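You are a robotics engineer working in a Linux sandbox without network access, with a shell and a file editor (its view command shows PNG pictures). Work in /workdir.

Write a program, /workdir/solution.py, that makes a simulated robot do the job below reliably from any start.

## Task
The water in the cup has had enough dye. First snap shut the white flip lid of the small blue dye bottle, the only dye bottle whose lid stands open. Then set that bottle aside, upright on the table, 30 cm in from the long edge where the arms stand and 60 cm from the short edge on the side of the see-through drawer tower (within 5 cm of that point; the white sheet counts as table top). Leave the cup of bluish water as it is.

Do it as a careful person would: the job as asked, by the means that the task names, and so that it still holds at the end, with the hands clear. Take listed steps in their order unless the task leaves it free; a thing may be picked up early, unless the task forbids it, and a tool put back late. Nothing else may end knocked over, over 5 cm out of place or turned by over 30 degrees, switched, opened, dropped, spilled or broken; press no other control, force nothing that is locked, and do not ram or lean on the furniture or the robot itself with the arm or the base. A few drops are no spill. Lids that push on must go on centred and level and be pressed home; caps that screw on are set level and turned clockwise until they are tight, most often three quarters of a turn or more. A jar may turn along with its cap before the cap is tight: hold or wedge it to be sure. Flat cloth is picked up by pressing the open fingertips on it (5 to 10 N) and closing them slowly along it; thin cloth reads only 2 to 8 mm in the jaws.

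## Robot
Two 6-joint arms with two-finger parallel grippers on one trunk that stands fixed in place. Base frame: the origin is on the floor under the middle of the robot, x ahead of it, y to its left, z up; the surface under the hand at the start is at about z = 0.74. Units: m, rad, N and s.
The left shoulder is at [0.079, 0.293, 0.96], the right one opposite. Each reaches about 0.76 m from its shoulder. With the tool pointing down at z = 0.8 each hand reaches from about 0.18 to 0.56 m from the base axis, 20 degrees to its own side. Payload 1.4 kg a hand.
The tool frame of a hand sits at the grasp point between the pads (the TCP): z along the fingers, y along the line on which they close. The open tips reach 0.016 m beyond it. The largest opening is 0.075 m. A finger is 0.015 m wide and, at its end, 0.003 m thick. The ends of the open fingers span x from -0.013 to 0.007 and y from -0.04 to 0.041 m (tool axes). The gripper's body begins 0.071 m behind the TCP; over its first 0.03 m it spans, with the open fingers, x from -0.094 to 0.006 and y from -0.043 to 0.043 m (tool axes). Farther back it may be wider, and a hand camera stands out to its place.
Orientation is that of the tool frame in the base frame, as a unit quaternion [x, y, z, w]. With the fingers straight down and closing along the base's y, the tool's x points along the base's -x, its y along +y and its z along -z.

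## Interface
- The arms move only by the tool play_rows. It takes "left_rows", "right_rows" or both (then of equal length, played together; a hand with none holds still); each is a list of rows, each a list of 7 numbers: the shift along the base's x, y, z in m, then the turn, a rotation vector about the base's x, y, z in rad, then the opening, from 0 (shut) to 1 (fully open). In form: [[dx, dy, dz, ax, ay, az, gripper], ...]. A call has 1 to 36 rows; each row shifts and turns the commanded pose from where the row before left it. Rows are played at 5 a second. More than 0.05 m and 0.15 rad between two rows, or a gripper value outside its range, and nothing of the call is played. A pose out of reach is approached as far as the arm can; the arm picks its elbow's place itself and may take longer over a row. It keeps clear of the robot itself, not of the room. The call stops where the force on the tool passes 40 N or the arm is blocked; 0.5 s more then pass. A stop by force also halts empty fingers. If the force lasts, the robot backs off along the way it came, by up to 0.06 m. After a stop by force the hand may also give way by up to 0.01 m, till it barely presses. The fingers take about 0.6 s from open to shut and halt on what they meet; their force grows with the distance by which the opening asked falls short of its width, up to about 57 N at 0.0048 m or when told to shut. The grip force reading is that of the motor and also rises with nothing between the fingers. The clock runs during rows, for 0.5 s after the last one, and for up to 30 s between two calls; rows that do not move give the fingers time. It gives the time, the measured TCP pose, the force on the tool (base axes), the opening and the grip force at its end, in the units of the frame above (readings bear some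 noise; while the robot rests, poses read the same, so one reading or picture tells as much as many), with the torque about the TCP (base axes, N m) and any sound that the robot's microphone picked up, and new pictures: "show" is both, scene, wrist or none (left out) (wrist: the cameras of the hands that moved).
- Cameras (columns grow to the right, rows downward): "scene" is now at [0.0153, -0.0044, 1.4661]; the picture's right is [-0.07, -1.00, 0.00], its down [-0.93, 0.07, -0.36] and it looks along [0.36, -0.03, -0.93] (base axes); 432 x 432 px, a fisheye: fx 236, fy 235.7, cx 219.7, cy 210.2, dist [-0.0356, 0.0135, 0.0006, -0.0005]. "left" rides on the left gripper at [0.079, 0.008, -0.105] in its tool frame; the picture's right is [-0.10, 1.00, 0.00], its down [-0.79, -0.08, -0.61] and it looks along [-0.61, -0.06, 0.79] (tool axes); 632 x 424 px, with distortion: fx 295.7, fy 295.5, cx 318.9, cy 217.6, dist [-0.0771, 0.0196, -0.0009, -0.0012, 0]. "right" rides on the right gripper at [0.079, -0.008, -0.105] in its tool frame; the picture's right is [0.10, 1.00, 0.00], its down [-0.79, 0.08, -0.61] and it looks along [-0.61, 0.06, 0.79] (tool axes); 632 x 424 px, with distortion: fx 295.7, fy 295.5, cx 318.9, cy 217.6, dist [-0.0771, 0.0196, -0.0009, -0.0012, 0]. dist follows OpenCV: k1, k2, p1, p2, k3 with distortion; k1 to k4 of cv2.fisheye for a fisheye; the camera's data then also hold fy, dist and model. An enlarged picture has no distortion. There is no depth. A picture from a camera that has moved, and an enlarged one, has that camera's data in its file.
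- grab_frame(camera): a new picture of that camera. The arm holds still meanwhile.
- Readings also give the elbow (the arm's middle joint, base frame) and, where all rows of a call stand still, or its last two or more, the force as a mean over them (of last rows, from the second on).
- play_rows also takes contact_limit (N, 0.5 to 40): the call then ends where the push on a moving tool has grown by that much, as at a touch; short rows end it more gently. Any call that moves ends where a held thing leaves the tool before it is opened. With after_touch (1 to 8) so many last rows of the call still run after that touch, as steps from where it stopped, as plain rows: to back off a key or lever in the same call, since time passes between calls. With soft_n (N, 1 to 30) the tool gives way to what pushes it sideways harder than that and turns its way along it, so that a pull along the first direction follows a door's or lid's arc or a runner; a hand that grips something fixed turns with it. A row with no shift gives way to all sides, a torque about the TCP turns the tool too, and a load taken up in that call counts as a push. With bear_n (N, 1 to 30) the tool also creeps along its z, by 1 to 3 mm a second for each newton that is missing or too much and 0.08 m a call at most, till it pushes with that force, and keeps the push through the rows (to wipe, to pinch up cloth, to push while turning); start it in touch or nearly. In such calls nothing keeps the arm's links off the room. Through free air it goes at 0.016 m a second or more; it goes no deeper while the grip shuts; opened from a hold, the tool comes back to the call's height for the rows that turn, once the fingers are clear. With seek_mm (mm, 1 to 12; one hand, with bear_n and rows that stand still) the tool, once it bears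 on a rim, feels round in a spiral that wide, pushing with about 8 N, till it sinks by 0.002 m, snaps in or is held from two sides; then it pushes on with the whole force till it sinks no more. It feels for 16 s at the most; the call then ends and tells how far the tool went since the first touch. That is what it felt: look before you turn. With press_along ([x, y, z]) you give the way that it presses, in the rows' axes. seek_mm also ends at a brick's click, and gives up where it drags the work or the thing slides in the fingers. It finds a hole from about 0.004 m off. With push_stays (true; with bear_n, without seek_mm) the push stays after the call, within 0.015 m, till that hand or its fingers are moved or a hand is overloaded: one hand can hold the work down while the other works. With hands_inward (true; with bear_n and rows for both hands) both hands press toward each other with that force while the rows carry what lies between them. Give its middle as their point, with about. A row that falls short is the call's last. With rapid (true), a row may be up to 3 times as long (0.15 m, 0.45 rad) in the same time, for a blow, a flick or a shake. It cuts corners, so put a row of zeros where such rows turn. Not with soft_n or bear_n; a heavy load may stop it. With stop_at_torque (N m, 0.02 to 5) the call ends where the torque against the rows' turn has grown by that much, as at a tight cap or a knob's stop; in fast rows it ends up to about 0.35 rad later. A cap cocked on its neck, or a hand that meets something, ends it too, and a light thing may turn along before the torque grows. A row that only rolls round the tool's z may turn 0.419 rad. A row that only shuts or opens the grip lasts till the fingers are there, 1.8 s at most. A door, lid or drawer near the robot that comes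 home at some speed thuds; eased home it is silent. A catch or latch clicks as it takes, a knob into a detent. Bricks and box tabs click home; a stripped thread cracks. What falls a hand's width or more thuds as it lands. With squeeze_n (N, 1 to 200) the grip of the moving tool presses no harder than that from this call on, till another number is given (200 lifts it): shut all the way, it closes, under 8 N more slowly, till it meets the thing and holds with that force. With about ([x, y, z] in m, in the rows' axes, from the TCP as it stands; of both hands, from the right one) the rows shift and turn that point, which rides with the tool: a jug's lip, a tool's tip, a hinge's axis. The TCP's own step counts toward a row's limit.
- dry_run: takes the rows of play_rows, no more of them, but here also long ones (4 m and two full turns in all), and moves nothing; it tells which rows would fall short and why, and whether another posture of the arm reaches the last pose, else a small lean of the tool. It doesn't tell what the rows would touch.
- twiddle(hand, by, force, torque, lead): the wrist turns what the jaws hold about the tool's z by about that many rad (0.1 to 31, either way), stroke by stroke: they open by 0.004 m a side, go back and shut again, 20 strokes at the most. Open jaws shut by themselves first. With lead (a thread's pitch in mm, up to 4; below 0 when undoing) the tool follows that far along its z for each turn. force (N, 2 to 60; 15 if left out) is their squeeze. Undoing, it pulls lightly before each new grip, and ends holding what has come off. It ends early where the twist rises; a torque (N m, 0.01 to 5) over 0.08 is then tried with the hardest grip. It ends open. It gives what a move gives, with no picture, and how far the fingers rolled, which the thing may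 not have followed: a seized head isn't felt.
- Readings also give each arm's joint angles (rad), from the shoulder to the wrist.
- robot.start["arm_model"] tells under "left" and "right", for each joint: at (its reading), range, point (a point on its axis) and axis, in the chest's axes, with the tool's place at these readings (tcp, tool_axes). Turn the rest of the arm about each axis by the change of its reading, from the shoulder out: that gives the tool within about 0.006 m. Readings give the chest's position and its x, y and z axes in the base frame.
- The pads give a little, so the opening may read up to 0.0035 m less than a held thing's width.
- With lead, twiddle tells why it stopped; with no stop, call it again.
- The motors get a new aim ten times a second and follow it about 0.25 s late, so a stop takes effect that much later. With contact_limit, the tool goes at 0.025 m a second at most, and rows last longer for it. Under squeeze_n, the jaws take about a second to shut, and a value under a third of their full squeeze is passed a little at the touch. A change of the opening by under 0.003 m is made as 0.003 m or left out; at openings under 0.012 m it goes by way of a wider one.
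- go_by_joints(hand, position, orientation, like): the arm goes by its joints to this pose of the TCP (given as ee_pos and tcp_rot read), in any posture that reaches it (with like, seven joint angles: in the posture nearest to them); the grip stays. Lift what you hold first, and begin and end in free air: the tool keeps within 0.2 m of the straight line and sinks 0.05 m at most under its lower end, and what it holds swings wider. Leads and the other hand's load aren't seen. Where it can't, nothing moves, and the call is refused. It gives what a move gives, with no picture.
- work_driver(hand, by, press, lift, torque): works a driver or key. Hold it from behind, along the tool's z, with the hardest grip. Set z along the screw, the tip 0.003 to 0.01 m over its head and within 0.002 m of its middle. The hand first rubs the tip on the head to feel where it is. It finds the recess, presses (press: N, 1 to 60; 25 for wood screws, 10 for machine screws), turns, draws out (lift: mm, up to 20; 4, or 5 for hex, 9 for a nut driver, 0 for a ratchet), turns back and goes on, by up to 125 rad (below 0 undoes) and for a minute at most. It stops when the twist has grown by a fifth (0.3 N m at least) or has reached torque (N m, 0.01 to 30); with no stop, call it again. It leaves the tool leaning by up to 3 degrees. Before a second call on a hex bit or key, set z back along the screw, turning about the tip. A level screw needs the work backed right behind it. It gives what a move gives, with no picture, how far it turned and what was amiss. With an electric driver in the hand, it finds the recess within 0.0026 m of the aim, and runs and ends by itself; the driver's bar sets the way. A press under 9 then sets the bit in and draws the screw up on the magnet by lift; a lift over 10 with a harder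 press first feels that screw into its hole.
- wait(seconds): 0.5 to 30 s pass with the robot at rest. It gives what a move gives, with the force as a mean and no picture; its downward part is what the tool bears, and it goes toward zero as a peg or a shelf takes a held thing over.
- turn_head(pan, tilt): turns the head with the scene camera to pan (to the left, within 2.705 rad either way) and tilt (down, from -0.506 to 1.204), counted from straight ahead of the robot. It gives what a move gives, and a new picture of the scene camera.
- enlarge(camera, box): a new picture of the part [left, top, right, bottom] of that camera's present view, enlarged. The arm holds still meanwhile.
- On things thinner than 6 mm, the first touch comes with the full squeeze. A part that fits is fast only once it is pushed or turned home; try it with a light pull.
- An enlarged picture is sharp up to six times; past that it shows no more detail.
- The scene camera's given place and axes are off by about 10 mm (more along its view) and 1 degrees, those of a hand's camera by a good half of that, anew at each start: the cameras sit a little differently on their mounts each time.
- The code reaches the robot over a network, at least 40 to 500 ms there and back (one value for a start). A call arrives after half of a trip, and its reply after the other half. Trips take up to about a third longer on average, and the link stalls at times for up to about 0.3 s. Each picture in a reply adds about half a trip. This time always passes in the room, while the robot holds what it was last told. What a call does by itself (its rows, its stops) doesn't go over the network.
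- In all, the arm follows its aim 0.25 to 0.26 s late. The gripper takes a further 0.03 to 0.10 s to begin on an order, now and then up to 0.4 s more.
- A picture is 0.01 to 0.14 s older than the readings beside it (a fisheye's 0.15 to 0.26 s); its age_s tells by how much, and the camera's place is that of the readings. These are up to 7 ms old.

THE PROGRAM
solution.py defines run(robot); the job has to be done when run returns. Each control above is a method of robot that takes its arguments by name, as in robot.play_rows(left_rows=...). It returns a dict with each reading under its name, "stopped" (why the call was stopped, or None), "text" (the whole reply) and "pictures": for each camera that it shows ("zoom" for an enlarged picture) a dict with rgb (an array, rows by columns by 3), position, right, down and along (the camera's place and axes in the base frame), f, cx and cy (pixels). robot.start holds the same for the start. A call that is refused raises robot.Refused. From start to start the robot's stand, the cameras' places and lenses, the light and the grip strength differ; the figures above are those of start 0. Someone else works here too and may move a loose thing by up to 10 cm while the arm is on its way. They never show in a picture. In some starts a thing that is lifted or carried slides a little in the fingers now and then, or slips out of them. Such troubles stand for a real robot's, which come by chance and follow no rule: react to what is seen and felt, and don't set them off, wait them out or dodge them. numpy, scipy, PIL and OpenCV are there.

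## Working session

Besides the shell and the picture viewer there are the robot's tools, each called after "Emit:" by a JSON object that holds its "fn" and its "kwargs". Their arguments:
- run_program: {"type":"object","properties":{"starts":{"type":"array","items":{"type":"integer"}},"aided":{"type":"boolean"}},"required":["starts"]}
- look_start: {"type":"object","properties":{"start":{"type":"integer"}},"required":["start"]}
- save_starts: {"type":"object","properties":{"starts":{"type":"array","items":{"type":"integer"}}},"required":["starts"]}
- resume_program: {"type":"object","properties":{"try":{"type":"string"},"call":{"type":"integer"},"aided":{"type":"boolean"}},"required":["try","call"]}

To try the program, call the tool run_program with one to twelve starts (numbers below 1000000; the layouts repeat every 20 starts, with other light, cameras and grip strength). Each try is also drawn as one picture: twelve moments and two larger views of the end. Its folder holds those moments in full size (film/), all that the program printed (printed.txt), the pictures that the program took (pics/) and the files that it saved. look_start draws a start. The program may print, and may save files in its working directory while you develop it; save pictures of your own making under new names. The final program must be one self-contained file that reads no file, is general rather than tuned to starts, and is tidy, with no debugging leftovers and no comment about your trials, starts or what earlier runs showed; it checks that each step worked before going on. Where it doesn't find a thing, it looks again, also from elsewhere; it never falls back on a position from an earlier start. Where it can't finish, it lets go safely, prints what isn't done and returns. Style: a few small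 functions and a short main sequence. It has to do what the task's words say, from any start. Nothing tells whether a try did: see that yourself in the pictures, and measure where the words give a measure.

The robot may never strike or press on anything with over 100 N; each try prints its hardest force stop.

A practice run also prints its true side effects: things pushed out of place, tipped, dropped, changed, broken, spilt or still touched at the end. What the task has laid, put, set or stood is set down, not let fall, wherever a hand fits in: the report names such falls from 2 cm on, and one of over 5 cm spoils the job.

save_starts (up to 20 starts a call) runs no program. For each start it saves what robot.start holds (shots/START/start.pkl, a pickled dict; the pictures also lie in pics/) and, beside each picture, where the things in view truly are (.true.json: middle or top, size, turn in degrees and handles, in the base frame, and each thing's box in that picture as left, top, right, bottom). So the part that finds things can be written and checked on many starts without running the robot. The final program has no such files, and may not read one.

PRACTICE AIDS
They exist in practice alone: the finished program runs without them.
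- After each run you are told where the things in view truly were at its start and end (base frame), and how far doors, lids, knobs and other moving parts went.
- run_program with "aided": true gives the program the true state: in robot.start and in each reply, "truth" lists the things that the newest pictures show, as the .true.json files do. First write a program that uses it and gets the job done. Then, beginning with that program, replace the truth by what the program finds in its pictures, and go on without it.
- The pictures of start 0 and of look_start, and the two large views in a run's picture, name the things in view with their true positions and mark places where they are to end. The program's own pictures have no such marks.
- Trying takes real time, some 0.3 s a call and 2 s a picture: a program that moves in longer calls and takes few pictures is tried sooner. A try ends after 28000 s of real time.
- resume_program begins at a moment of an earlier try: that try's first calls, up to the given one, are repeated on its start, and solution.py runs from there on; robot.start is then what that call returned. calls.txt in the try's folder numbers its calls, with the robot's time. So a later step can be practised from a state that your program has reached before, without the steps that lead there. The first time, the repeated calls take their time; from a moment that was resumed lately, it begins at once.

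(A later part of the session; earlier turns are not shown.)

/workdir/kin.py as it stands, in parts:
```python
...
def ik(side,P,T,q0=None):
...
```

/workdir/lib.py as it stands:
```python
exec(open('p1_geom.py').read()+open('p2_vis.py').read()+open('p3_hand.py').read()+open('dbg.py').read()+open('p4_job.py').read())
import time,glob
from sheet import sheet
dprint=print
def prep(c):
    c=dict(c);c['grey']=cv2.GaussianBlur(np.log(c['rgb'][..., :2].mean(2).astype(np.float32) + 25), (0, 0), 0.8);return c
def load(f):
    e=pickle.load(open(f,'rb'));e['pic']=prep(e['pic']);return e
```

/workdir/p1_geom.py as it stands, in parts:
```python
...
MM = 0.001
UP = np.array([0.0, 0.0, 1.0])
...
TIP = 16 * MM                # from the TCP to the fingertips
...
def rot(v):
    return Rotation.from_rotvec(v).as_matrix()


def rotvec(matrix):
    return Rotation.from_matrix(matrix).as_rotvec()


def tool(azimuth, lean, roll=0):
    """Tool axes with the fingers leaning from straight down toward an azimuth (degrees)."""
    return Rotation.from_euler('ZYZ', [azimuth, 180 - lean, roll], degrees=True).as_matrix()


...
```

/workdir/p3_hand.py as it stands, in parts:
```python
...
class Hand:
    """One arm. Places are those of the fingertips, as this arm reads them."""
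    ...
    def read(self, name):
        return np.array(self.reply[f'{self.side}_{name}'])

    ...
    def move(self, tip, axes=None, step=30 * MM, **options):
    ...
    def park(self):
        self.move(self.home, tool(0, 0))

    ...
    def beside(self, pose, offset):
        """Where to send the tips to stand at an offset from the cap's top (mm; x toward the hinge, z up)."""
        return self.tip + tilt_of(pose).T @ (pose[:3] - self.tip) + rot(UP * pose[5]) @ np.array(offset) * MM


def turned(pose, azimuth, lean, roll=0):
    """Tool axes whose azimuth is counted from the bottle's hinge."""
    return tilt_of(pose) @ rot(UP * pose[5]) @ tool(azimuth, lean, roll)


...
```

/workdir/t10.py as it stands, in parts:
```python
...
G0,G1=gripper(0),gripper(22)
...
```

```bash
cd /workdir && cat runs/015_start0/calls.txt | cut -c1-250 | head -60; cat kin.py; cat t10.py
```

```text
1 2.4 s play_rows
2 2.5 s grab_frame
3 2.6 s enlarge
4 5.1 s play_rows
5 5.2 s grab_frame
6 5.4 s enlarge
7 7.6 s play_rows
8 7.7 s grab_frame
9 7.8 s enlarge
10 9.9 s play_rows
11 12.3 s play_rows
12 13.4 s turn_head
13 13.5 s enlarge
14 21.7 s play_rows
15 24.5 s play_rows
16 27.1 s play_rows
17 27.2 s grab_frame
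18 27.3 s enlarge
19 31.7 s play_rows
20 32.9 s play_rows
21 33.0 s grab_frame
22 33.1 s enlarge
23 36.3 s play_rows
24 37.5 s play_rows
25 37.6 s grab_frame
26 37.7 s enlarge
27 43.8 s play_rows
28 43.8 s grab_frame
29 44.0 s enlarge
30 46.5 s play_rows
31 48.1 s play_rows
32 50.4 s play_rows
33 52.4 s play_rows
34 55.0 s play_rows
35 56.5 s play_rows
36 61.4 s play_rows
37 63.7 s play_rows
38 64.8 s turn_head
39 65.0 s enlarge
40 73.2 s play_rows
41 76.0 s play_rows
42 78.6 s play_rows
43 78.7 s grab_frame
44 78.8 s enlarge
45 83.2 s play_rows
46 84.4 s play_rows
47 84.5 s grab_frame
48 84.6 s enlarge
49 87.8 s play_rows
50 89.0 s play_rows
51 89.1 s grab_frame
52 89.2 s enlarge
53 95.3 s play_rows
54 95.4 s grab_frame
55 95.5 s enlarge
56 97.8 s play_rows
57 99.4 s play_rows
58 101.6 s play_rows
59 103.6 s play_rows
60 106.2 s play_rows
import numpy as np, pickle
from scipy.spatial.transform import Rotation as Rot
from scipy.optimize import least_squares
D=pickle.load(open('/workdir/shots/0/start.pkl','rb'))
M=D['arm_model']
CH=np.array([0,0,0.96])
def fk(side,q,full=False):
    m=M[side]
    R=np.eye(3);t=np.zeros(3);pts=[]
    for i in range(7):
        a=np.array(m['axis'][i]);p=np.array(m['point'][i])
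        pts.append(R@p+t+CH)
        if np.linalg.norm(a)<0.1: continue
        Ri=Rot.from_rotvec(a/np.linalg.norm(a)*(q[i]-m['at'][i])).as_matrix()
        t=t+R@(p-Ri@p);R=R@Ri
    P=R@np.array(m['tcp'])+t+CH
    T=R@np.array(m['tool_axes']).T
    return (P,T,pts) if full else (P,T)
def ik(side,P,T,q0=None):
    m=M[side];rg=np.array(m['range']);idx=[0,1,3,4,5,6]
    q0=np.array(m['at'] if q0 is None else q0)
    def f(x):
        q=np.zeros(7);q[idx]=x
        p,t=fk(side,q)
        return np.r_[p-P,0.2*Rot.from_matrix(t@T.T).as_rotvec()]
    s=least_squares(f,np.clip(q0[idx],rg[idx,0]+1e-3,rg[idx,1]-1e-3),bounds=(rg[idx,0],rg[idx,1]))
    q=np.zeros(7);q[idx]=s.x
    return q,np.linalg.norm(s.fun)
def tool(az,lean,roll=0):
    "fingers lean from straight down toward azimuth az (deg)"
    down=np.diag([-1.,1,-1])
    return Rot.from_euler('z',az,degrees=True).as_matrix()@Rot.from_euler('y',-lean,degrees=True).as_matrix()@down@Rot.from_euler('z',roll,degrees=True).as_matrix()
if __name__=='__main__':
    np.set_printoptions(precision=2,suppress=True)
    for side,sy in(('left',.3),('right',-.3)):
      for P in ([.322,.06,.775],[.372,.06,.775],[.55,-.02,.775],[.6,-.02,.775],[.55,-.07,.775]):
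        az=np.degrees(np.arctan2(P[1]-sy,P[0]-.06))
        print(side,P,round(az),[(l,round(ik(side,np.array(P),tool(az,l))[1],3),round(ik(side,np.array(P),tool(az,l))[0][3],2)) for l in (0,15,30,45,60)])
import kin,numpy as np
from scipy.spatial import cKDTree
exec(open('lib.py').read())
def box(a,b,s=4):
    return np.stack(np.meshgrid(*[np.linspace(x,y,max(2,int(abs(y-x)/s)+1)) for x,y in zip(a,b)]),-1).reshape(-1,3)
def gripper(w):
    P=[]
    for z in np.arange(16,-51,-2.):
        xm=np.interp(-z,[-16,26,38,42],[-5,-49,-70,-90]);th=np.interp(-z,[-16,4,50],[3,6.5,27])
        for s in(-1,1): P.append(box((xm,s*w/2,z),(5,s*(w/2+th),z),3))
    P.append(box((-94,-55,-76),(6,55,-62)))
    c=box((-76,-30,-200),(-16,30,-76));P.append(c[np.hypot(c[:,0]+46,c[:,1])<=30])
    P.append(box((-16,-10,-130),(80,10,-114)));P.append(box((76,-20,-130),(100,20,-104)))
    return np.concatenate(P)-[0,0,16]
G0,G1=gripper(0),gripper(22)
for hl in (-22,-30):
  H=cKDTree(G1@tool(180,hl).T+[0,0,-9])
  for roll in(-90,90):
    for g,lean in((25,52),(10,52),(0,52),(-10,52),(10,45),(25,45),(45,52),(60,52),(45,45)):
        T=tool(180+g,lean,roll);d=[]
        for p in((47,0,-6),(20,0,15),(10,0,16),(0,0,14),(5,0,30)):
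            Q=G0@T.T+p;far=G0[:,2]<-25
            d.append(int(H.query(Q[far])[0].min()))
        out=[]
        for B in ((0.322,0.06),(0.322,0.01),(0.372,0.06)):
            pose=np.array([*B,0.812,0,0,np.radians(208),2.6]);Tc=turned(pose,180+g,lean,roll)
            q,e=kin.ik('right',pose[:3]+rot(UP*pose[5])@np.array((50,0,-5))*MM-TIP*Tc[:,2],Tc);out.append(int(np.degrees(q[3])) if e<2e-3 else -1)
            if B[1]==0.01:qq=np.degrees(q).round()
        if hl==-22 or roll==-90 and g in(25,10): print(hl,roll,g,lean,'clear',d,'elbow',out,qq)
```

```bash
cd /workdir && python3 t10.py; ls runs; for s in 0 1; do echo == $s; cut -c1-200 runs/014_start$s/dbg.txt | head -30; done; grep -n "CLOSING =" runs/01[234]*/*.py 2>/dev/null | head; ls runs/014_start0
```

```text
-22 -90 25 52 clear [55, 24, 20, 18, 5] elbow [150, 161, 145] [ 64.  18.   0. 162. -52.  99. -83.]
-22 -90 10 52 clear [58, 26, 21, 19, 6] elbow [143, 154, 139] [ 72.  20.   0. 155. -42. 116. -68.]
-22 -90 0 52 clear [59, 27, 22, 20, 7] elbow [136, 148, 133] [ 75.  22.   0. 148. -31. 125. -57.]
-22 -90 -10 52 clear [57, 25, 21, 19, 6] elbow [127, 140, 125] [ 77.  24.   0. 140. -18. 132. -45.]
-22 -90 10 45 clear [48, 18, 13, 12, 1] elbow [138, 150, 134] [ 70.  15.   0. 150. -26. 112. -66.]
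-22 -90 25 45 clear [46, 16, 12, 12, 0] elbow [145, 156, 140] [ 63.  13.   0. 156. -34.  97. -83.]
-22 -90 45 52 clear [52, 23, 19, 18, 5] elbow [154, 163, 147] [  50.   17.    0.  164.  -50.   72. -104.]
-22 -90 60 52 clear [50, 23, 20, 15, 7] elbow [151, -1, -1] [  43.   17.    0.  161.  -41.   58. -118.]
-22 -90 45 45 clear [43, 14, 10, 12, 0] elbow [149, 158, 141] [  52.   11.    0.  159.  -32.   75. -105.]
-22 90 25 52 clear [52, 24, 20, 14, 5] elbow [153, 161, 144] [ 41.  18.   0. 162. -51.  81.  83.]
-22 90 10 52 clear [57, 25, 21, 19, 6] elbow [154, 164, 147] [ 51.  17.   0. 164. -53. 100.  98.]
-22 90 0 52 clear [59, 27, 22, 20, 7] elbow [152, 163, 146] [ 58.  16.   0. 163. -47. 113. 110.]
-22 90 -10 52 clear [58, 26, 21, 19, 6] elbow [-1, -1, -1] [ 62.  16.   0. 161. -41. 122. 118.]
-22 90 10 45 clear [47, 17, 12, 12, 1] elbow [149, 158, 142] [ 50.  11.   0. 159. -34.  99.  99.]
-22 90 25 45 clear [45, 16, 11, 11, 0] elbow [147, 156, 139] [ 42.  13.   0. 156. -33.  82.  82.]
-22 90 45 52 clear [40, 20, 11, 3, 6] elbow [145, 151, 134] [ 32.  21.   0. 152. -36.  59.  62.]
-22 90 60 52 clear [19, 3, 0, 0, 0] elbow [134, 140, 122] [ 29.  24.   0. 140. -18.  47.  44.]
-22 90 45 45 clear [32, 14, 6, 0, 0] elbow [140, 146, 129] [ 34.  17.   0. 147. -22.  64.  60.]
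-30 -90 25 52 clear [58, 39, 33, 27, 18] elbow [150, 161, 145] [ 64.  18.   0. 162. -52.  99. -83.]
-30 -90 10 52 clear [61, 42, 35, 30, 21] elbow [143, 154, 139] [ 72.  20.   0. 155. -42. 116. -68.]
-30 -90 10 45 clear [59, 31, 25, 22, 11] elbow [138, 150, 134] [ 70.  15.   0. 150. -26. 112. -66.]
-30 -90 25 45 clear [57, 29, 23, 20, 9] elbow [145, 156, 140] [ 63.  13.   0. 156. -34.  97. -83.]
002_start1
003_start0
004_start0
005_start0
006_start0
007_start0
007_start1
007_start2
007_start3
007_start4
007_start5
007_start6
007_start7
008_start0
009_start0
010_start2
011_start2
012_start2
013_start5
014_start0
014_start1
014_start10
014_start11
014_start8
014_start9
015_start0
015_start1
015_start11
015_start8
== 0
calib left [ 2.  -0.1 -5.4] 0.68
calib right [ 11.1   5.5 -10.9] 0.49
calib right [ 10.8   5.7 -10.6] 0.47
0 scene  at [330.  57. 817.] [ -1.   1. 208. 153.] 0.66 
blueness [ 0.09 -0.05]
table 0.69 0.41 0.0 0.252 -0.593
1 left [-34.9 -76.9  36.1] at [322.  53. 811.] [ -1.  -3. 208. 150.] 0.73 (150.0, ([0.322, 0.06, 0.775], 0, 118.0), [0.411, 0.128])
2 left [-3.8 -3.1 27.4] at [320.  50. 810.] [ -1.  -3. 208. 150.] 0.56 (150.0, ([0.322, 0.06, 0.775], 0, 118.0), [0.411, 0.128])
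3 left [-0.4 -0.  -7.8] at [319.  51. 810.] [ -1.  -3. 208. 150.] 0.47 (150.0, ([0.322, 0.06, 0.775], 0, 118.0), [0.411, 0.128])
  >> right 43.9 {'right hand out of reach, approached as far as the arm can': "row 3 (row 3: the arm would meet the robot's body; short by 0.008 m and 0.0 rad)", 'stops so far': '1, the hardest at 40 
  >> right 45.5 {'stops so far': '1, the hardest at 40 N'} None
  >> right 48.1 {'stops so far': '1, the hardest at 40 N'} None
  >> right 49.7 {'stops so far': '1, the hardest at 40 N'} None
  >> right 55.1 {'stops so far': '1, the hardest at 40 N'} None
  >> left 56.7 {'stops so far': '1, the hardest at 40 N'} None
  >> left 59.1 {'stops so far': '1, the hardest at 40 N'} None
  >> left 60.9 {'stops so far': '1, the hardest at 40 N'} None
  >> left 63.3 {'stops so far': '1, the hardest at 40 N'} None
4 scene  at [328.  57. 820.] [ -1.   1. 200. 135.] 0.64 
blueness [ 0.1  -0.05]
table 0.69 0.34 0.0 0.249 -0.593
  >> left 70.5 {'stops so far': '1, the hardest at 40 N'} None
5 left [-48.1 -73.8  42. ] at [322.  53. 810.] [ -1.  -3. 208. 151.] 0.67 (150.1, ([0.322, 0.061, 0.775], 0, 117.0), [0.41, 0.129])
  >> left 75.2 {'stops so far': '1, the hardest at 40 N'} None
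  >> left 76.4 {'stops so far': '1, the hardest at 40 N'} None
  >> left 77.6 {'stops so far': '1, the hardest at 40 N'} None
6 left [-2.6 -1.6 27. ] at [320.  50. 809.] [ -1.  -3. 208. 151.] 0.51 (150.1, ([0.322, 0.061, 0.775], 0, 117.0), [0.41, 0.129])
  >> left 80.9 {'stops so far': '1, the hardest at 40 N'} None
  >> left 82.1 {'stops so far': '1, the hardest at 40 N'} None
  >> left 83.3 {'stops so far': '1, the hardest at 40 N'} None
== 1
calib left [ 0.9 -0.4  2. ] 0.64
calib right [1.4 2.4 0.9] 0.65
0 scene  at [329.  18. 812.] [  0.   1. 208. 153.] 0.72 
blueness [ 0.11 -0.07]
table 0.72 0.49 -0.5 0.252 -0.641
1 left [-40.8 -83.3  31.6] at [319.   3. 821.] [ -4.  -0. 208. 149.] 0.74 (150.0, ([0.322, 0.01, 0.775], 0, 118.0), [0.411, 0.078])
2 left [-0.8  0.8 21.6] at [318.   3. 821.] [ -4.  -0. 210. 149.] 0.4 (150.0, ([0.322, 0.01, 0.775], 0, 118.0), [0.411, 0.078])
3 scene  at [329.  18. 811.] [  0.   1. 208. 153.] 0.71 
blueness [ 0.09 -0.08]
table 0.72 0.46 -0.5 0.252 -0.623
4 left [-40.1 -86.3  32. ] at [320.   2. 821.] [ -4.  -0. 208. 150.] 0.73 (150.0, ([0.322, 0.01, 0.775], 0, 118.0), [0.411, 0.078])
5 left [-2.7  0.4 23. ] at [317.   3. 821.] [ -4.  -0. 210. 150.] 0.4 (150.0, ([0.322, 0.01, 0.775], 0, 118.0), [0.411, 0.078])
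6 scene  at [329.  18. 811.] [  0.   1. 208. 153.] 0.71 
blueness [ 0.09 -0.07]
table 0.72 0.45 -0.5 0.252 -0.623
7 left [-40.9 -82.6  31.6] at [320.   3. 821.] [ -4.  -0. 208. 149.] 0.75 (150.0, ([0.322, 0.01, 0.775], 0, 118.0), [0.411, 0.078])
8 left [-2.2  1.3 22.4] at [318.   3. 821.] [ -4.  -0. 210. 149.] 0.4 (150.0, ([0.322, 0.01, 0.775], 0, 118.0), [0.411, 0.078])
9 left [ 0.2 -0.1 -9.4] at [318.   5. 821.] [ -4.  -0. 208. 149.] 0.4 (150.0, ([0.322, 0.01, 0.775], 0, 118.0), [0.411, 0.078])
  >> right 108.1 {'right hand out of reach, approached as far as the arm can': "row 3 (row 3: the arm would meet the robot's body; short by 0.01 m and 0.0 rad)"} None
10 right [78.6 24.9 24.7] at [320.  14. 815.] [  0.   0. 213. 153.] 0.71 (150.0, ([0.321, 0.01, 0.775], 1, 118.0), [0.412, 0.079])
  >> right 111.7 {'right hand out of reach, approached as far as the arm can': "row 1 (row 1: the arm would meet the robot's body; short by 0.009 m and 0.017 rad)"} None
11 scene  at [329.  18. 812.] [  0.   1. 207. 152.] 0.71 
blueness [ 0.09 -0.07]
table 0.72 0.35 -0.5 0.249 -0.632
12 left [-41.6 -83.5  32.6] at [319.   3. 821.] [ -4.  -0. 207. 149.] 0.73 (150.1, ([0.322, 0.01, 0.775], 0, 117.0), [0.412, 0.079])
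13 left [-2.2  0.1 23. ] at [317.   3. 821.] [ -4.  -0. 209. 149.] 0.39 (150.1, ([0.322, 0.01, 0.775], 0, 117.0), [0.412, 0.079])
runs/014_start0/solution.py:430:HOLDING, CLOSING = (180, -22), (205, 52, -90)
runs/014_start1/solution.py:430:HOLDING, CLOSING = (180, -22), (205, 52, -90)
runs/014_start10/solution.py:430:HOLDING, CLOSING = (180, -22), (205, 52, -90)
runs/014_start11/solution.py:430:HOLDING, CLOSING = (180, -22), (205, 52, -90)
runs/014_start8/solution.py:430:HOLDING, CLOSING = (180, -22), (205, 52, -90)
runs/014_start9/solution.py:430:HOLDING, CLOSING = (180, -22), (205, 52, -90)
calls.txt
dbg.txt
film
film.png
fit000.jpg
fit001.jpg
fit002.jpg
fit003.jpg
fit004.jpg
fit005.jpg
fit006.jpg
fit007.jpg
fit008.jpg
fit009.jpg
fit010.jpg
fit011.jpg
fit012.jpg
fit013.jpg
fit014.jpg
fit015.jpg
look000.pkl
look001.pkl
look002.pkl
look003.pkl
look004.pkl
look005.pkl
look006.pkl
look007.pkl
look008.pkl
look009.pkl
look010.pkl
look011.pkl
look012.pkl
look013.pkl
look014.pkl
look015.pkl
pics
printed.txt
solution.py
```

View /workdir/runs/015_start11/film.png

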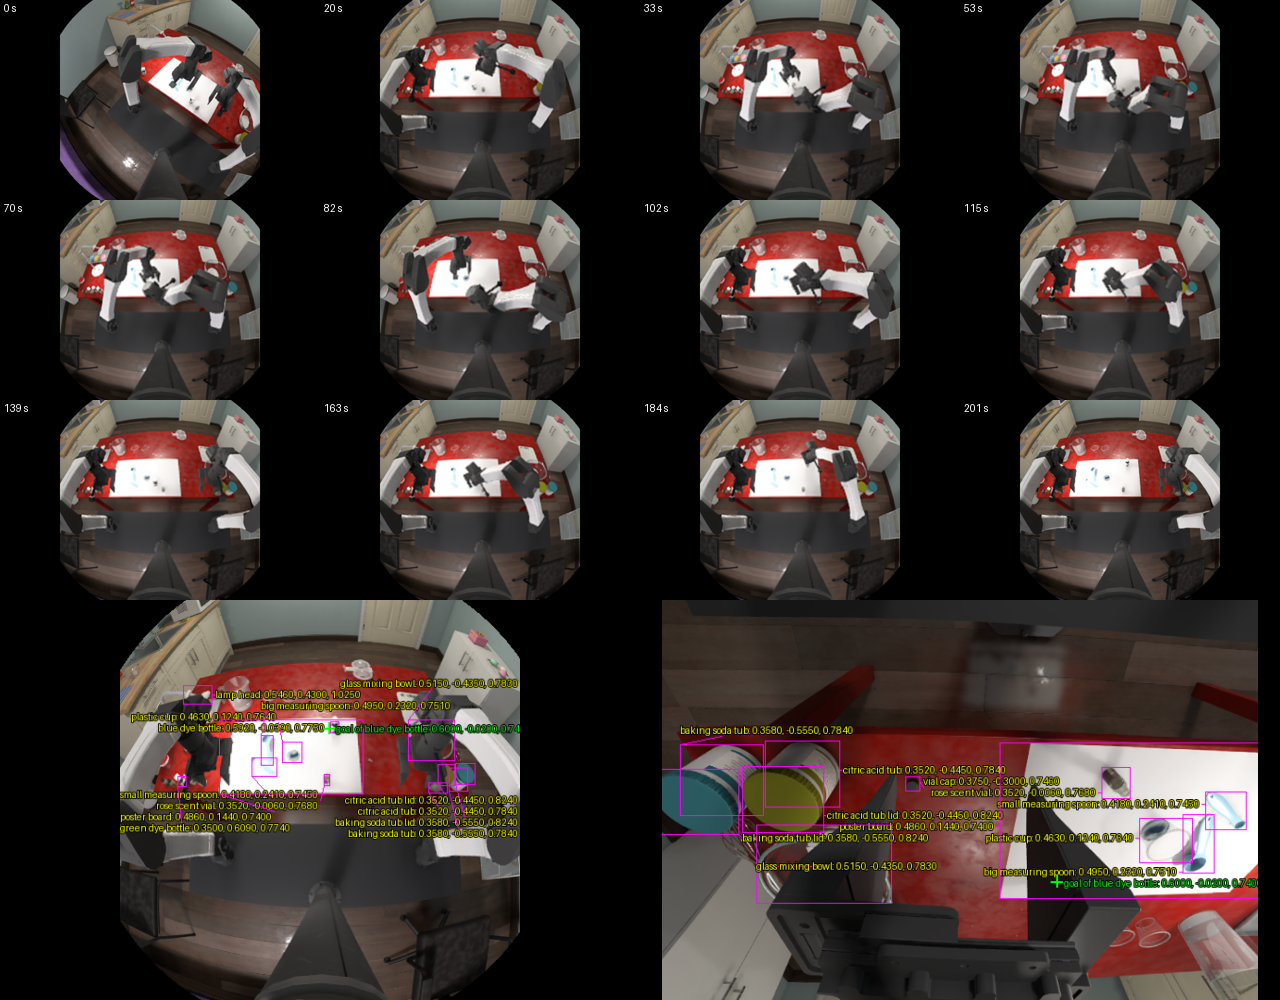

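```bash
cd /workdir && cat > e1.py <<'EOF'

def dry(robot, hand, poses):
    rows=[];old=hand.aim
    for tip,axes in poses:
        shift=tip-old[0]-TIP*(axes[:,2]-old[1][:,2])
        rows.append([*shift.tolist(),*rotvec(axes@old[1].T).tolist(),hand.opening]);old=tip,axes
    r=robot.dry_run(**{hand.side+'_rows':rows})
    return r
def run(robot):
    left, right = Hand(robot, 'left'), Hand(robot, 'right')
    left.park()
    right.opening=0
    right.move(np.array([0.36,-0.04,0.93]),tool(30,20,0))
    out=[]
    for x in (0.27,0.30,0.325,0.35):
        for y in (-0.06,0.01,0.06,0.13):
            pose=np.array([x,y,0.812,0,0,np.radians(208),2.6])
            for roll in (-90,90):
                for g in (-20,-5,10,25,40):
                    for lean in (36,44,52):
                        T=turned(pose,180+g,lean,roll)
                        P=[(np.array([0.40,0.04,0.9]),T)]+[(right.beside(pose,o),T) for o in ((-4,0,16),(24,0,-2),(47,0,-6),(55,0,5))]
                        r=dry(robot,right,P)
                        out.append((x,y,roll,g,lean,r['text']))
    pickle.dump(out,open('map.pkl','wb'))
EOF
cat p1_geom.py p2_vis.py p3_hand.py dbg.py e1.py > solution.py
```

```text
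(no output)
```

Emit:
{"fn": "run_program", "kwargs": {"starts": [1], "aided": true}}

```text
start 1: the program ran to its end; ended at 192 s after 482 calls; force stops 0; side effects: none; picture: runs/016_start1/film.png
truly, at the start (base frame, m): blue dye lid middle [0.3, -0.001, 0.816], turned to 150.0 degrees (shut 0.0, open 165.0); blue dye bottle middle [0.322, 0.01, 0.775], turned 118.0 degrees; table middle top [0.54, 0.095, 0.74], turned 90.0 degrees; bottle cap middle [0.322, 0.01, 0.805], turned 118.0 degrees; plastic cup middle [0.411, 0.078, 0.764], turned 90.0 degrees; small measuring spoon middle [0.368, 0.191, 0.745], turned 58.0 degrees; rose scent vial middle [0.302, -0.056, 0.768], turned 115.0 degrees; poster board middle [0.436, 0.094, 0.74], its own corners [[0.614, -0.185, 0.74], [0.614, 0.373, 0.74], [0.259, 0.374, 0.74], [0.258, -0.184, 0.74]], 100% lying open; big measuring spoon middle [0.445, 0.182, 0.751], turned 12.0 degrees; lamp head middle [0.496, 0.38, 1.025], turned to 0.2 degrees (shut 0.0, open 45.0); vial cap middle [0.325, -0.35, 0.746], turned 90.0 degrees; red dye bottle middle [0.3, 0.455, 0.774], turned 78.0 degrees; stir stick middle [0.66, -0.01, 0.741], turned -110.0 degrees; citric acid tub lid middle [0.302, -0.495, 0.824], turned 100.0 degrees; citric acid tub middle [0.302, -0.495, 0.784], turned 100.0 degrees; spare cup middle [0.72, 0.11, 0.763], turned 90.0 degrees
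truly, at the end (base frame, m): blue dye lid middle [0.3, -0.001, 0.816], turned to 150.0 degrees (shut 0.0, open 165.0); blue dye bottle middle [0.322, 0.01, 0.775], turned 118.0 degrees; table middle top [0.54, 0.095, 0.74], turned 90.0 degrees; bottle cap middle [0.322, 0.01, 0.805], turned 118.0 degrees; rose scent vial middle [0.302, -0.056, 0.768], turned 115.0 degrees; plastic cup middle [0.411, 0.078, 0.764], turned 90.0 degrees; red dye lid middle [0.3, 0.455, 0.815], turned to -0.0 degrees (shut 0.0, open 165.0); bottle cap middle [0.3, 0.455, 0.805], turned 78.0 degrees; poster board middle [0.436, 0.094, 0.74], its own corners [[0.614, -0.185, 0.74], [0.614, 0.373, 0.74], [0.259, 0.374, 0.74], [0.258, -0.184, 0.74]], 100% lying open; lamp head middle [0.496, 0.38, 1.025], turned to 0.2 degrees (shut 0.0, open 45.0); red dye bottle middle [0.3, 0.455, 0.774], turned 78.0 degrees; yellow dye lid middle [0.308, 0.507, 0.815], turned to -0.0 degrees (shut 0.0, open 165.0); bottle cap middle [0.308, 0.507, 0.805], turned 87.0 degrees; small measuring spoon middle [0.368, 0.191, 0.745], turned 58.0 degrees; yellow dye bottle middle [0.308, 0.507, 0.774], turned 87.0 degrees; green dye lid middle [0.3, 0.559, 0.815], turned to -0.0 degrees (shut 0.0, open 165.0)
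truly, parts that move: blue dye lid turns from 0 (shut) to 165 (open) degrees: 150 at the start, 150 to 150 on the way, 150 at the end; lamp head turns from 0 (shut) to 45 (open) degrees: 0.2 at the start, 0.2 to 0.2 on the way, 0.2 at the end; lamp button slides from 0 (shut) to 2 (open) mm: -0 at the start, -0 to -0 on the way, -0 at the end; red dye lid turns from 0 (shut) to 165 (open) degrees: -0 at the start, -0 to -0 on the way, -0 at the end; yellow dye lid turns from 0 (shut) to 165 (open) degrees: -0 at the start, -0 to -0 on the way, -0 at the end; green dye lid turns from 0 (shut) to 165 (open) degrees: -0 at the start, -0 to -0 on the way, -0 at the end
```

```bash
cd /workdir && cat > t11.py <<'EOF'
import pickle,re,collections
M=pickle.load(open('runs/016_start1/map.pkl','rb'))
c=collections.Counter(re.sub(r'[\d.]+','#',m[5])[:260] for m in M)
for k,v in c.most_common(8):print(v,k)
def code(t):
    if 'every row is in reach' in t:return ' . '
    r=re.search(r'row (\d): ([^;]*)',t)
    if not r: return ' ? '
    return r.group(1)+('B' if 'body' in r.group(2) else 'J'+re.search(r'joint (\d)',r.group(2)).group(1) if 'joint' in r.group(2) else 'P').ljust(2)
rows=collections.OrderedDict()
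for x,y,roll,g,lean,t in M: rows.setdefault((roll,x,y),[]).append(code(t))
print('g=-20,-5,10,25,40 x lean 36,44,52')
for k in sorted(rows): print(str(k).ljust(22),' | '.join(' '.join(rows[k][i:i+3]) for i in range(0,15,3)))
EOF
python3 t11.py
```

```text
216 every row is in reach
76 right hand would fall short: row #, #, # (row #: the arm would meet the robot's body; short by # m and # rad; no clear posture reaches the last pose from here; it does with the tool turned by [-#, #, #] rad about the base axes)
32 right hand would fall short: row #, # (row #: the arm would meet the robot's body; short by # m and # rad; no clear posture reaches the last pose from here; it does with the tool turned by [-#, #, #] rad about the base axes)
30 right hand would fall short: row #, #, #, #, # (row #: joint # at its end (# is at the shoulder); short by # m and # rad; no clear posture reaches the last pose from here)
17 right hand would fall short: row #, #, #, #, # (row #: joint # at its end (# is at the shoulder); short by # m and # rad; no clear posture reaches the last pose from here; it does with the tool turned by [#, #, #] rad about the base axes)
16 right hand would fall short: row #, # (row #: the arm would meet the robot's body; short by # m and # rad; another posture of the arm reaches the last pose)
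15 right hand would fall short: row #, #, #, # (row #: joint # at its end (# is at the shoulder); short by # m and # rad; no clear posture reaches the last pose from here; it does with the tool turned by [#, #, #] rad about the base axes)
12 right hand would fall short: row #, # (row #: the arm would meet the robot's body; short by # m and # rad; no clear posture reaches the last pose from here; it does with the tool turned by [-#, #, -#] rad about the base axes)
g=-20,-5,10,25,40 x lean 36,44,52
(-90, 0.27, -0.06)     3B  3B  2B  | 3B  3B  2B  | 3B  3B  2B  | 3B  3B  2B  | 3B  3B  2B 
(-90, 0.27, 0.01)      3B  3B  2B  | 3B  3B  2B  | 3B  3B  2B  | 3B  3B  2B  | 3B  3B  2B 
(-90, 0.27, 0.06)      3B  3B  2B  | 3B  3B  2B  | 3B  3B  2B  | 3B  3B  2B  | 3B  3B  2B 
(-90, 0.27, 0.13)      3B  3B  2B  | 3B  3B  2B  | 3B  3B  2B  | 3B  3B  2B  | 3B  3B  2B 
(-90, 0.3, -0.06)      4B  4B  4B  | 4B  3B  3B  | 3B  3B  3B  | 3B  3B  3B  | 4B  3B  3B 
(-90, 0.3, 0.01)       4B  4B  4B  | 4B  3B  3B  | 3B  3B  3B  | 3B  3B  3B  | 4B  3B  3B 
(-90, 0.3, 0.06)       4B  4B  4B  | 4B  3B  3B  | 3B  3B  3B  | 3B  3B  3B  | 4B  3B  3B 
(-90, 0.3, 0.13)       4B  4B  4B  | 4B  3B  3B  | 3B  3B  3B  | 3B  3B  3B  | 4B  3B  3B 
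(-90, 0.325, -0.06)     .   .  5B  |  .  4B  4B  | 4B  4B  4B  | 4B  4B  4B  |  .  5B  5B 
(-90, 0.325, 0.01)      .   .  5B  |  .  4B  4B  | 4B  4B  4B  | 4B  4B  4B  |  .  5B  5B 
(-90, 0.325, 0.06)      .   .  5B  |  .  4B  4B  | 4B  4B  4B  | 4B  4B  4B  |  .  5B  5B 
(-90, 0.325, 0.13)     2P   .  5B  |  .  4B  4B  | 4B  4B  4B  | 4B  4B  4B  |  .  5B  5B 
(-90, 0.35, -0.06)      .   .   .  |  .   .   .  |  .   .   .  |  .   .   .  |  .   .   . 
(-90, 0.35, 0.01)       .   .   .  |  .   .   .  |  .   .   .  |  .   .   .  |  .   .   . 
(-90, 0.35, 0.06)       .   .   .  |  .   .   .  |  .   .   .  |  .   .   .  |  .   .   . 
(-90, 0.35, 0.13)      2P   .   .  |  .   .   .  |  .   .   .  |  .   .   .  |  .   .   . 
(90, 0.27, -0.06)      1J6 1J6 1J6 | 4B  3B  3B  | 4B  4B  3J3 |  .   .  4J3 |  .   .   . 
(90, 0.27, 0.01)       1J6 1J6 1J6 | 2J6 2J6 2J6 | 4B  4B  4B  |  .   .  5B  |  .   .   . 
(90, 0.27, 0.06)       1J6 1J6 1J6 | 2J6 2J6 2J6 | 4B  4B  4B  |  .   .  5B  |  .   .   . 
(90, 0.27, 0.13)       1J6 1J6 1J6 | 2J6 2J6 2J6 | 4B  4B  4B  |  .   .  5B  |  .   .   . 
(90, 0.3, -0.06)       1J6 1J6 1J6 |  .  5B  4J3 |  .   .  4J3 |  .   .   .  |  .   .   . 
(90, 0.3, 0.01)        1J6 1J6 1J6 | 3J6 4J6 4J6 |  .   .   .  |  .   .   .  |  .   .   . 
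(90, 0.3, 0.06)        1J6 1J6 1J6 | 2J6 2J6 3J6 |  .   .   .  |  .   .   .  |  .   .   . 
(90, 0.3, 0.13)        1J6 1J6 1J6 | 2J6 2J6 2J6 |  .   .   .  |  .   .   .  |  .   .   . 
(90, 0.325, -0.06)     1J6 1J6 1J6 |  .   .   .  |  .   .   .  |  .   .   .  |  .   .   . 
(90, 0.325, 0.01)      1J6 1J6 1J6 |  .   .   .  |  .   .   .  |  .   .   .  |  .   .   . 
(90, 0.325, 0.06)      1J6 1J6 1J6 | 3J6 3J6 4J6 |  .   .   .  |  .   .   .  |  .   .   . 
(90, 0.325, 0.13)      1J6 1J6 1J6 | 2J6 2J6 2J6 |  .   .   .  |  .   .   .  |  .   .   . 
(90, 0.35, -0.06)      1J6 1J6 1J6 |  .   .   .  |  .   .   .  |  .   .   .  |  .   .   . 
(90, 0.35, 0.01)       1J6 1J6 1J6 |  .   .   .  |  .   .   .  |  .   .   .  |  .   .   . 
(90, 0.35, 0.06)       1J6 1J6 1J6 | 5J6  .   .  |  .   .   .  |  .   .   .  |  .   .   . 
(90, 0.35, 0.13)       1J6 1J6 1J6 | 2J6 3J6 4J6 |  .   .   .  |  .   .   .  |  .   .   . 
```

```bash
cd /workdir && cat > t12.py <<'EOF'
import kin,numpy as np
from scipy.spatial import cKDTree
exec(open('lib.py').read())
src=open('t10.py').read();exec(src[src.index('def box'):src.index('for hl in')])
print(np.degrees(np.array(kin.M['right']['range'])).round())
for hl,lean in((-22,52),(-24,48),(-12,60),(-4,68)):
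  H=cKDTree(G1@tool(180,hl).T+[0,0,-9])
  for g,roll in((25,90),(15,90),(35,90),(6,-90)):
        T=tool(180+g,lean,roll);d=[];dn=[]
        for p in((47,0,-6),(20,0,15),(10,0,16),(-4,0,16),(-4,0,24)):
            Q=G0@T.T+p;far=G0[:,2]<-25
            d.append(int(H.query(Q[far])[0].min()));dn.append(int(H.query(Q[~far])[0].min()))
        low=(G0@T.T+(47,0,-6))
        vial=rot(-UP*np.radians(208))@[-20,-66,0]
        near=np.hypot(*(low[:,:2]-vial[:2]).T)<25
        print(hl,lean,g,roll,'far',d,'near',dn,'lowest',low[:,2].min().round(),'over vial',low[near,2].min().round() if near.any() else None)
# holder reach
for hl in(-26,-22,-16,-10,-4):
    print('holder',hl)
    for y in(-0.09,-0.04,0.01,0.06,0.11,0.16):
        o=[]
        for x in np.arange(0.27,0.48,0.025):
            pose=np.array([x,y,0.812,0,0,np.radians(208),2.6]);T=turned(pose,180,hl);ok=[]
            for p in((-25,-75,35),(0,0,28),(0,0,-9)):
                q,e=kin.ik('left',pose[:3]+rot(UP*pose[5])@np.array(p)*MM-TIP*T[:,2],T);ok.append('.' if e<1e-3 else 'x')
            o.append(''.join(ok)+f'{np.degrees(q[4]):4.0f}')
        print('  ',y,' '.join(o))
EOF
python3 t12.py
```

```text
[[-148.  173.]
 [ -88.  118.]
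 [   0.    0.]
 [   2.  175.]
 [ -88.   88.]
 [   2.  178.]
 [-118.  118.]]
-22 52 25 90 far [52, 24, 20, 10, 7] near [39, 21, 12, 0, 3] lowest -8.0 over vial -1.0
-22 52 15 90 far [56, 25, 20, 15, 8] near [39, 21, 13, 2, 4] lowest -8.0 over vial 0.0
-22 52 35 90 far [46, 24, 17, 5, 6] near [38, 20, 11, 0, 1] lowest -8.0 over vial -2.0
-22 52 6 -90 far [58, 26, 22, 16, 9] near [40, 22, 13, 4, 6] lowest -8.0 over vial None
-24 48 25 90 far [51, 22, 17, 10, 5] near [39, 21, 13, 1, 4] lowest -8.0 over vial 0.0
-24 48 15 90 far [54, 23, 18, 13, 5] near [39, 22, 13, 2, 5] lowest -8.0 over vial 1.0
-24 48 35 90 far [45, 21, 17, 5, 5] near [38, 21, 12, 1, 3] lowest -8.0 over vial -1.0
-24 48 6 -90 far [57, 25, 20, 14, 7] near [40, 22, 14, 4, 7] lowest -8.0 over vial None
-12 60 25 90 far [46, 19, 16, 6, 6] near [39, 18, 8, 0, 0] lowest -15.0 over vial -3.0
-12 60 15 90 far [47, 19, 16, 11, 6] near [40, 18, 9, 0, 0] lowest -15.0 over vial -2.0
-12 60 35 90 far [45, 19, 13, 2, 1] near [38, 16, 7, 0, 0] lowest -15.0 over vial -4.0
-12 60 6 -90 far [48, 19, 16, 14, 6] near [40, 19, 10, 2, 2] lowest -15.0 over vial None
-4 68 25 90 far [41, 16, 14, 3, 2] near [39, 15, 5, 0, 0] lowest -28.0 over vial -6.0
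-4 68 15 90 far [41, 16, 14, 7, 7] near [40, 15, 6, 0, 0] lowest -28.0 over vial -5.0
-4 68 35 90 far [41, 19, 11, 1, 0] near [39, 13, 4, 0, 0] lowest -28.0 over vial -6.0
-4 68 6 -90 far [42, 16, 15, 14, 7] near [41, 16, 8, 1, 1] lowest -28.0 over vial None
holder -26
   -0.09 ...  62 ...  67 ...  74 .x.  84 .xx  88 xxx  88 xxx  87 xxx  85 xxx  82
   -0.04 ...  58 ...  62 ...  68 ...  74 .x.  83 .xx  88 xxx  88 xxx  88 xxx  87
   0.01 ...  55 ...  60 ...  64 ...  69 ...  76 .x.  84 .xx  88 xxx  88 xxx  88
   0.06 ...  54 ...  58 ...  62 ...  67 ...  72 ...  79 .x.  88 xxx  88 xxx  88
   0.11 ...  54 ...  58 ...  62 ...  66 ...  71 ...  77 .x.  84 xxx  88 xxx  88
   0.16 ...  55 ...  58 ...  62 ...  66 ...  71 ...  76 .x.  83 xxx  88 xxx  88
holder -22
   -0.09 ...  60 ...  65 ...  71 ...  80 .xx  88 .xx  88 xxx  87 xxx  84 xxx  81
   -0.04 ...  56 ...  60 ...  65 ...  71 ...  78 .xx  88 .xx  88 xxx  88 xxx  87
   0.01 ...  53 ...  57 ...  61 ...  66 ...  72 ...  79 .xx  88 xxx  88 xxx  88
   0.06 ...  52 ...  55 ...  59 ...  64 ...  69 ...  74 .x.  82 xxx  88 xxx  88
   0.11 ...  51 ...  55 ...  58 ...  62 ...  67 ...  72 ...  79 .x.  88 xxx  88
   0.16 ...  52 ...  55 ...  58 ...  62 ...  66 ...  71 ...  77 .x.  85 xxx  88
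holder -16
   -0.09 ...  59 ...  63 ...  68 ...  75 .x.  88 .xx  88 xxx  86 xxx  84 xxx  81
   -0.04 ...  54 ...  57 ...  62 ...  67 ...  73 .x.  82 .xx  88 xxx  88 xxx  86
   0.01 ...  50 ...  54 ...  58 ...  62 ...  67 ...  73 .x.  81 .xx  88 xxx  88
   0.06 ...  48 ...  52 ...  55 ...  59 ...  63 ...  68 ...  74 .x.  84 xxx  88
   0.11 ...  47 ...  50 ...  54 ...  57 ...  61 ...  66 ...  71 ...  78 .xx  88
   0.16 ...  47 ...  50 ...  53 ...  57 ...  60 ...  65 ...  70 ...  76 .x.  85
holder -10
   -0.09 ...  57 ...  61 ...  66 ...  71 .x.  80 .xx  88 .xx  86 xxx  83 xxx  80
   -0.04 ...  52 ...  55 ...  59 ...  63 ...  68 ...  75 .xx  88 .xx  88 xxx  85
   0.01 ...  48 ...  51 ...  54 ...  58 ...  62 ...  67 ...  74 .x.  85 .xx  88
   0.06 ...  45 ...  48 ...  51 ...  55 ...  58 ...  63 ...  68 ...  75 .x.  87
   0.11 ...  44 ...  47 ...  49 ...  52 ...  56 ...  60 ...  64 ...  70 ...  78
   0.16 ...  43 ...  46 ...  48 ...  51 ...  55 ...  58 ...  62 ...  68 ...  74
holder -4
   -0.09 ...  57 ...  60 ...  64 ...  68 ...  75 .xx  88 .xx  85 .xx  82 xxx  80
   -0.04 ...  51 ...  53 ...  56 ...  60 ...  64 ...  70 ...  78 .xx  87 .xx  84
   0.01 ...  46 ...  49 ...  51 ...  54 ...  58 ...  62 ...  67 ...  75 .xx  88
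   0.06 ...  43 ...  45 ...  48 ...  51 ...  54 ...  57 ...  62 ...  67 ...  75
   0.11 ...  41 ...  43 ...  45 ...  48 ...  51 ...  54 ...  58 ...  63 ...  69
   0.16 ...  40 ...  42 ...  44 ...  46 ...  49 ...  52 ...  56 ...  60 ...  65
```

```bash
cd /workdir && cat > t13.py <<'EOF'
import kin,numpy as np
exec(open('lib.py').read())
def path(side,poses,n=8):
    out=[];q=None
    for (a,A),(b,B) in zip(poses,poses[1:]):
        w=rotvec(B@A.T);seg=[]
        for s in np.linspace(0,1,n):
            T=rot(w*s)@A;P=(a-TIP*A[:,2])*(1-s)+(b-TIP*B[:,2])*s
            q,e=kin.ik(side,P,T,q);seg.append((np.degrees(q[3]),np.degrees(q[4]),np.degrees(q[5]),np.degrees(q[6]),e))
        seg=np.array(seg);out.append(f'el {seg[:,0].max():.0f} j4 {np.abs(seg[:,1]).max():.0f} j5 {seg[:,2].max():.0f} j6 {np.abs(seg[:,3]).max():.0f} e {seg[:,4].max():.3f}')
    return ' | '.join(out)
home=np.array([0.24,-0.24,0.97])
for B in ((0.322,0.06),(0.322,0.01),(0.372,0.06),(0.28,-0.03),(0.3,-0.06),(0.4,0.12)):
    pose=np.array([*B,0.812,0,0,np.radians(208),2.6])
    at=lambda o:pose[:3]+rot(UP*pose[5])@np.array(o)*MM
    for C in ((205,52,90),(205,46,90)):
        T=turned(pose,*C)
        print(B,C,path('right',[(home,tool(0,0)),(np.array([0.36,-0.08,0.95]),tool(0,0)),(at((60,15,40)),T),(at((55,0,5)),T),(at((47,0,-6)),T)]))
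EOF
python3 t13.py
```

```text
(0.322, 0.06) (205, 52, 90) el 111 j4 81 j5 90 j6 33 e 0.000 | el 155 j4 81 j5 90 j6 86 e 0.000 | el 155 j4 45 j5 88 j6 88 e 0.000 | el 154 j4 47 j5 88 j6 88 e 0.000
(0.322, 0.06) (205, 46, 90) el 111 j4 81 j5 90 j6 33 e 0.000 | el 150 j4 81 j5 90 j6 86 e 0.000 | el 150 j4 30 j5 88 j6 88 e 0.000 | el 150 j4 33 j5 88 j6 88 e 0.000
(0.322, 0.01) (205, 52, 90) el 111 j4 81 j5 90 j6 33 e 0.000 | el 162 j4 81 j5 90 j6 80 e 0.000 | el 163 j4 48 j5 81 j6 83 e 0.000 | el 163 j4 51 j5 81 j6 83 e 0.000
(0.322, 0.01) (205, 46, 90) el 111 j4 81 j5 90 j6 33 e 0.000 | el 157 j4 81 j5 90 j6 80 e 0.000 | el 158 j4 32 j5 82 j6 82 e 0.000 | el 158 j4 36 j5 82 j6 82 e 0.000
(0.372, 0.06) (205, 52, 90) el 111 j4 81 j5 90 j6 33 e 0.000 | el 147 j4 81 j5 90 j6 82 e 0.000 | el 147 j4 40 j5 82 j6 83 e 0.000 | el 146 j4 42 j5 82 j6 83 e 0.000
(0.372, 0.06) (205, 46, 90) el 111 j4 81 j5 90 j6 33 e 0.000 | el 141 j4 81 j5 90 j6 81 e 0.000 | el 141 j4 27 j5 83 j6 83 e 0.000 | el 141 j4 29 j5 83 j6 83 e 0.000
(0.28, -0.03) (205, 52, 90) el 111 j4 81 j5 90 j6 33 e 0.000 | el 174 j4 81 j5 90 j6 79 e 0.000 | el 175 j4 52 j5 80 j6 82 e 0.002 | el 175 j4 60 j5 80 j6 82 e 0.002
(0.28, -0.03) (205, 46, 90) el 111 j4 81 j5 90 j6 33 e 0.000 | el 168 j4 81 j5 90 j6 79 e 0.000 | el 171 j4 34 j5 82 j6 82 e 0.000 | el 171 j4 40 j5 82 j6 82 e 0.000
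(0.3, -0.06) (205, 52, 90) el 111 j4 81 j5 90 j6 33 e 0.000 | el 173 j4 81 j5 90 j6 70 e 0.000 | el 175 j4 49 j5 70 j6 74 e 0.001 | el 175 j4 56 j5 70 j6 74 e 0.001
(0.3, -0.06) (205, 46, 90) el 111 j4 81 j5 90 j6 33 e 0.000 | el 167 j4 81 j5 90 j6 69 e 0.000 | el 170 j4 31 j5 73 j6 73 e 0.000 | el 170 j4 37 j5 73 j6 73 e 0.000
(0.4, 0.12) (205, 52, 90) el 111 j4 81 j5 90 j6 33 e 0.000 | el 132 j4 81 j5 90 j6 85 e 0.000 | el 132 j4 33 j5 85 j6 86 e 0.000 | el 130 j4 34 j5 85 j6 86 e 0.000
(0.4, 0.12) (205, 46, 90) el 111 j4 81 j5 90 j6 33 e 0.000 | el 126 j4 81 j5 90 j6 84 e 0.000 | el 126 j4 20 j5 85 j6 86 e 0.000 | el 125 j4 22 j5 85 j6 86 e 0.000
```

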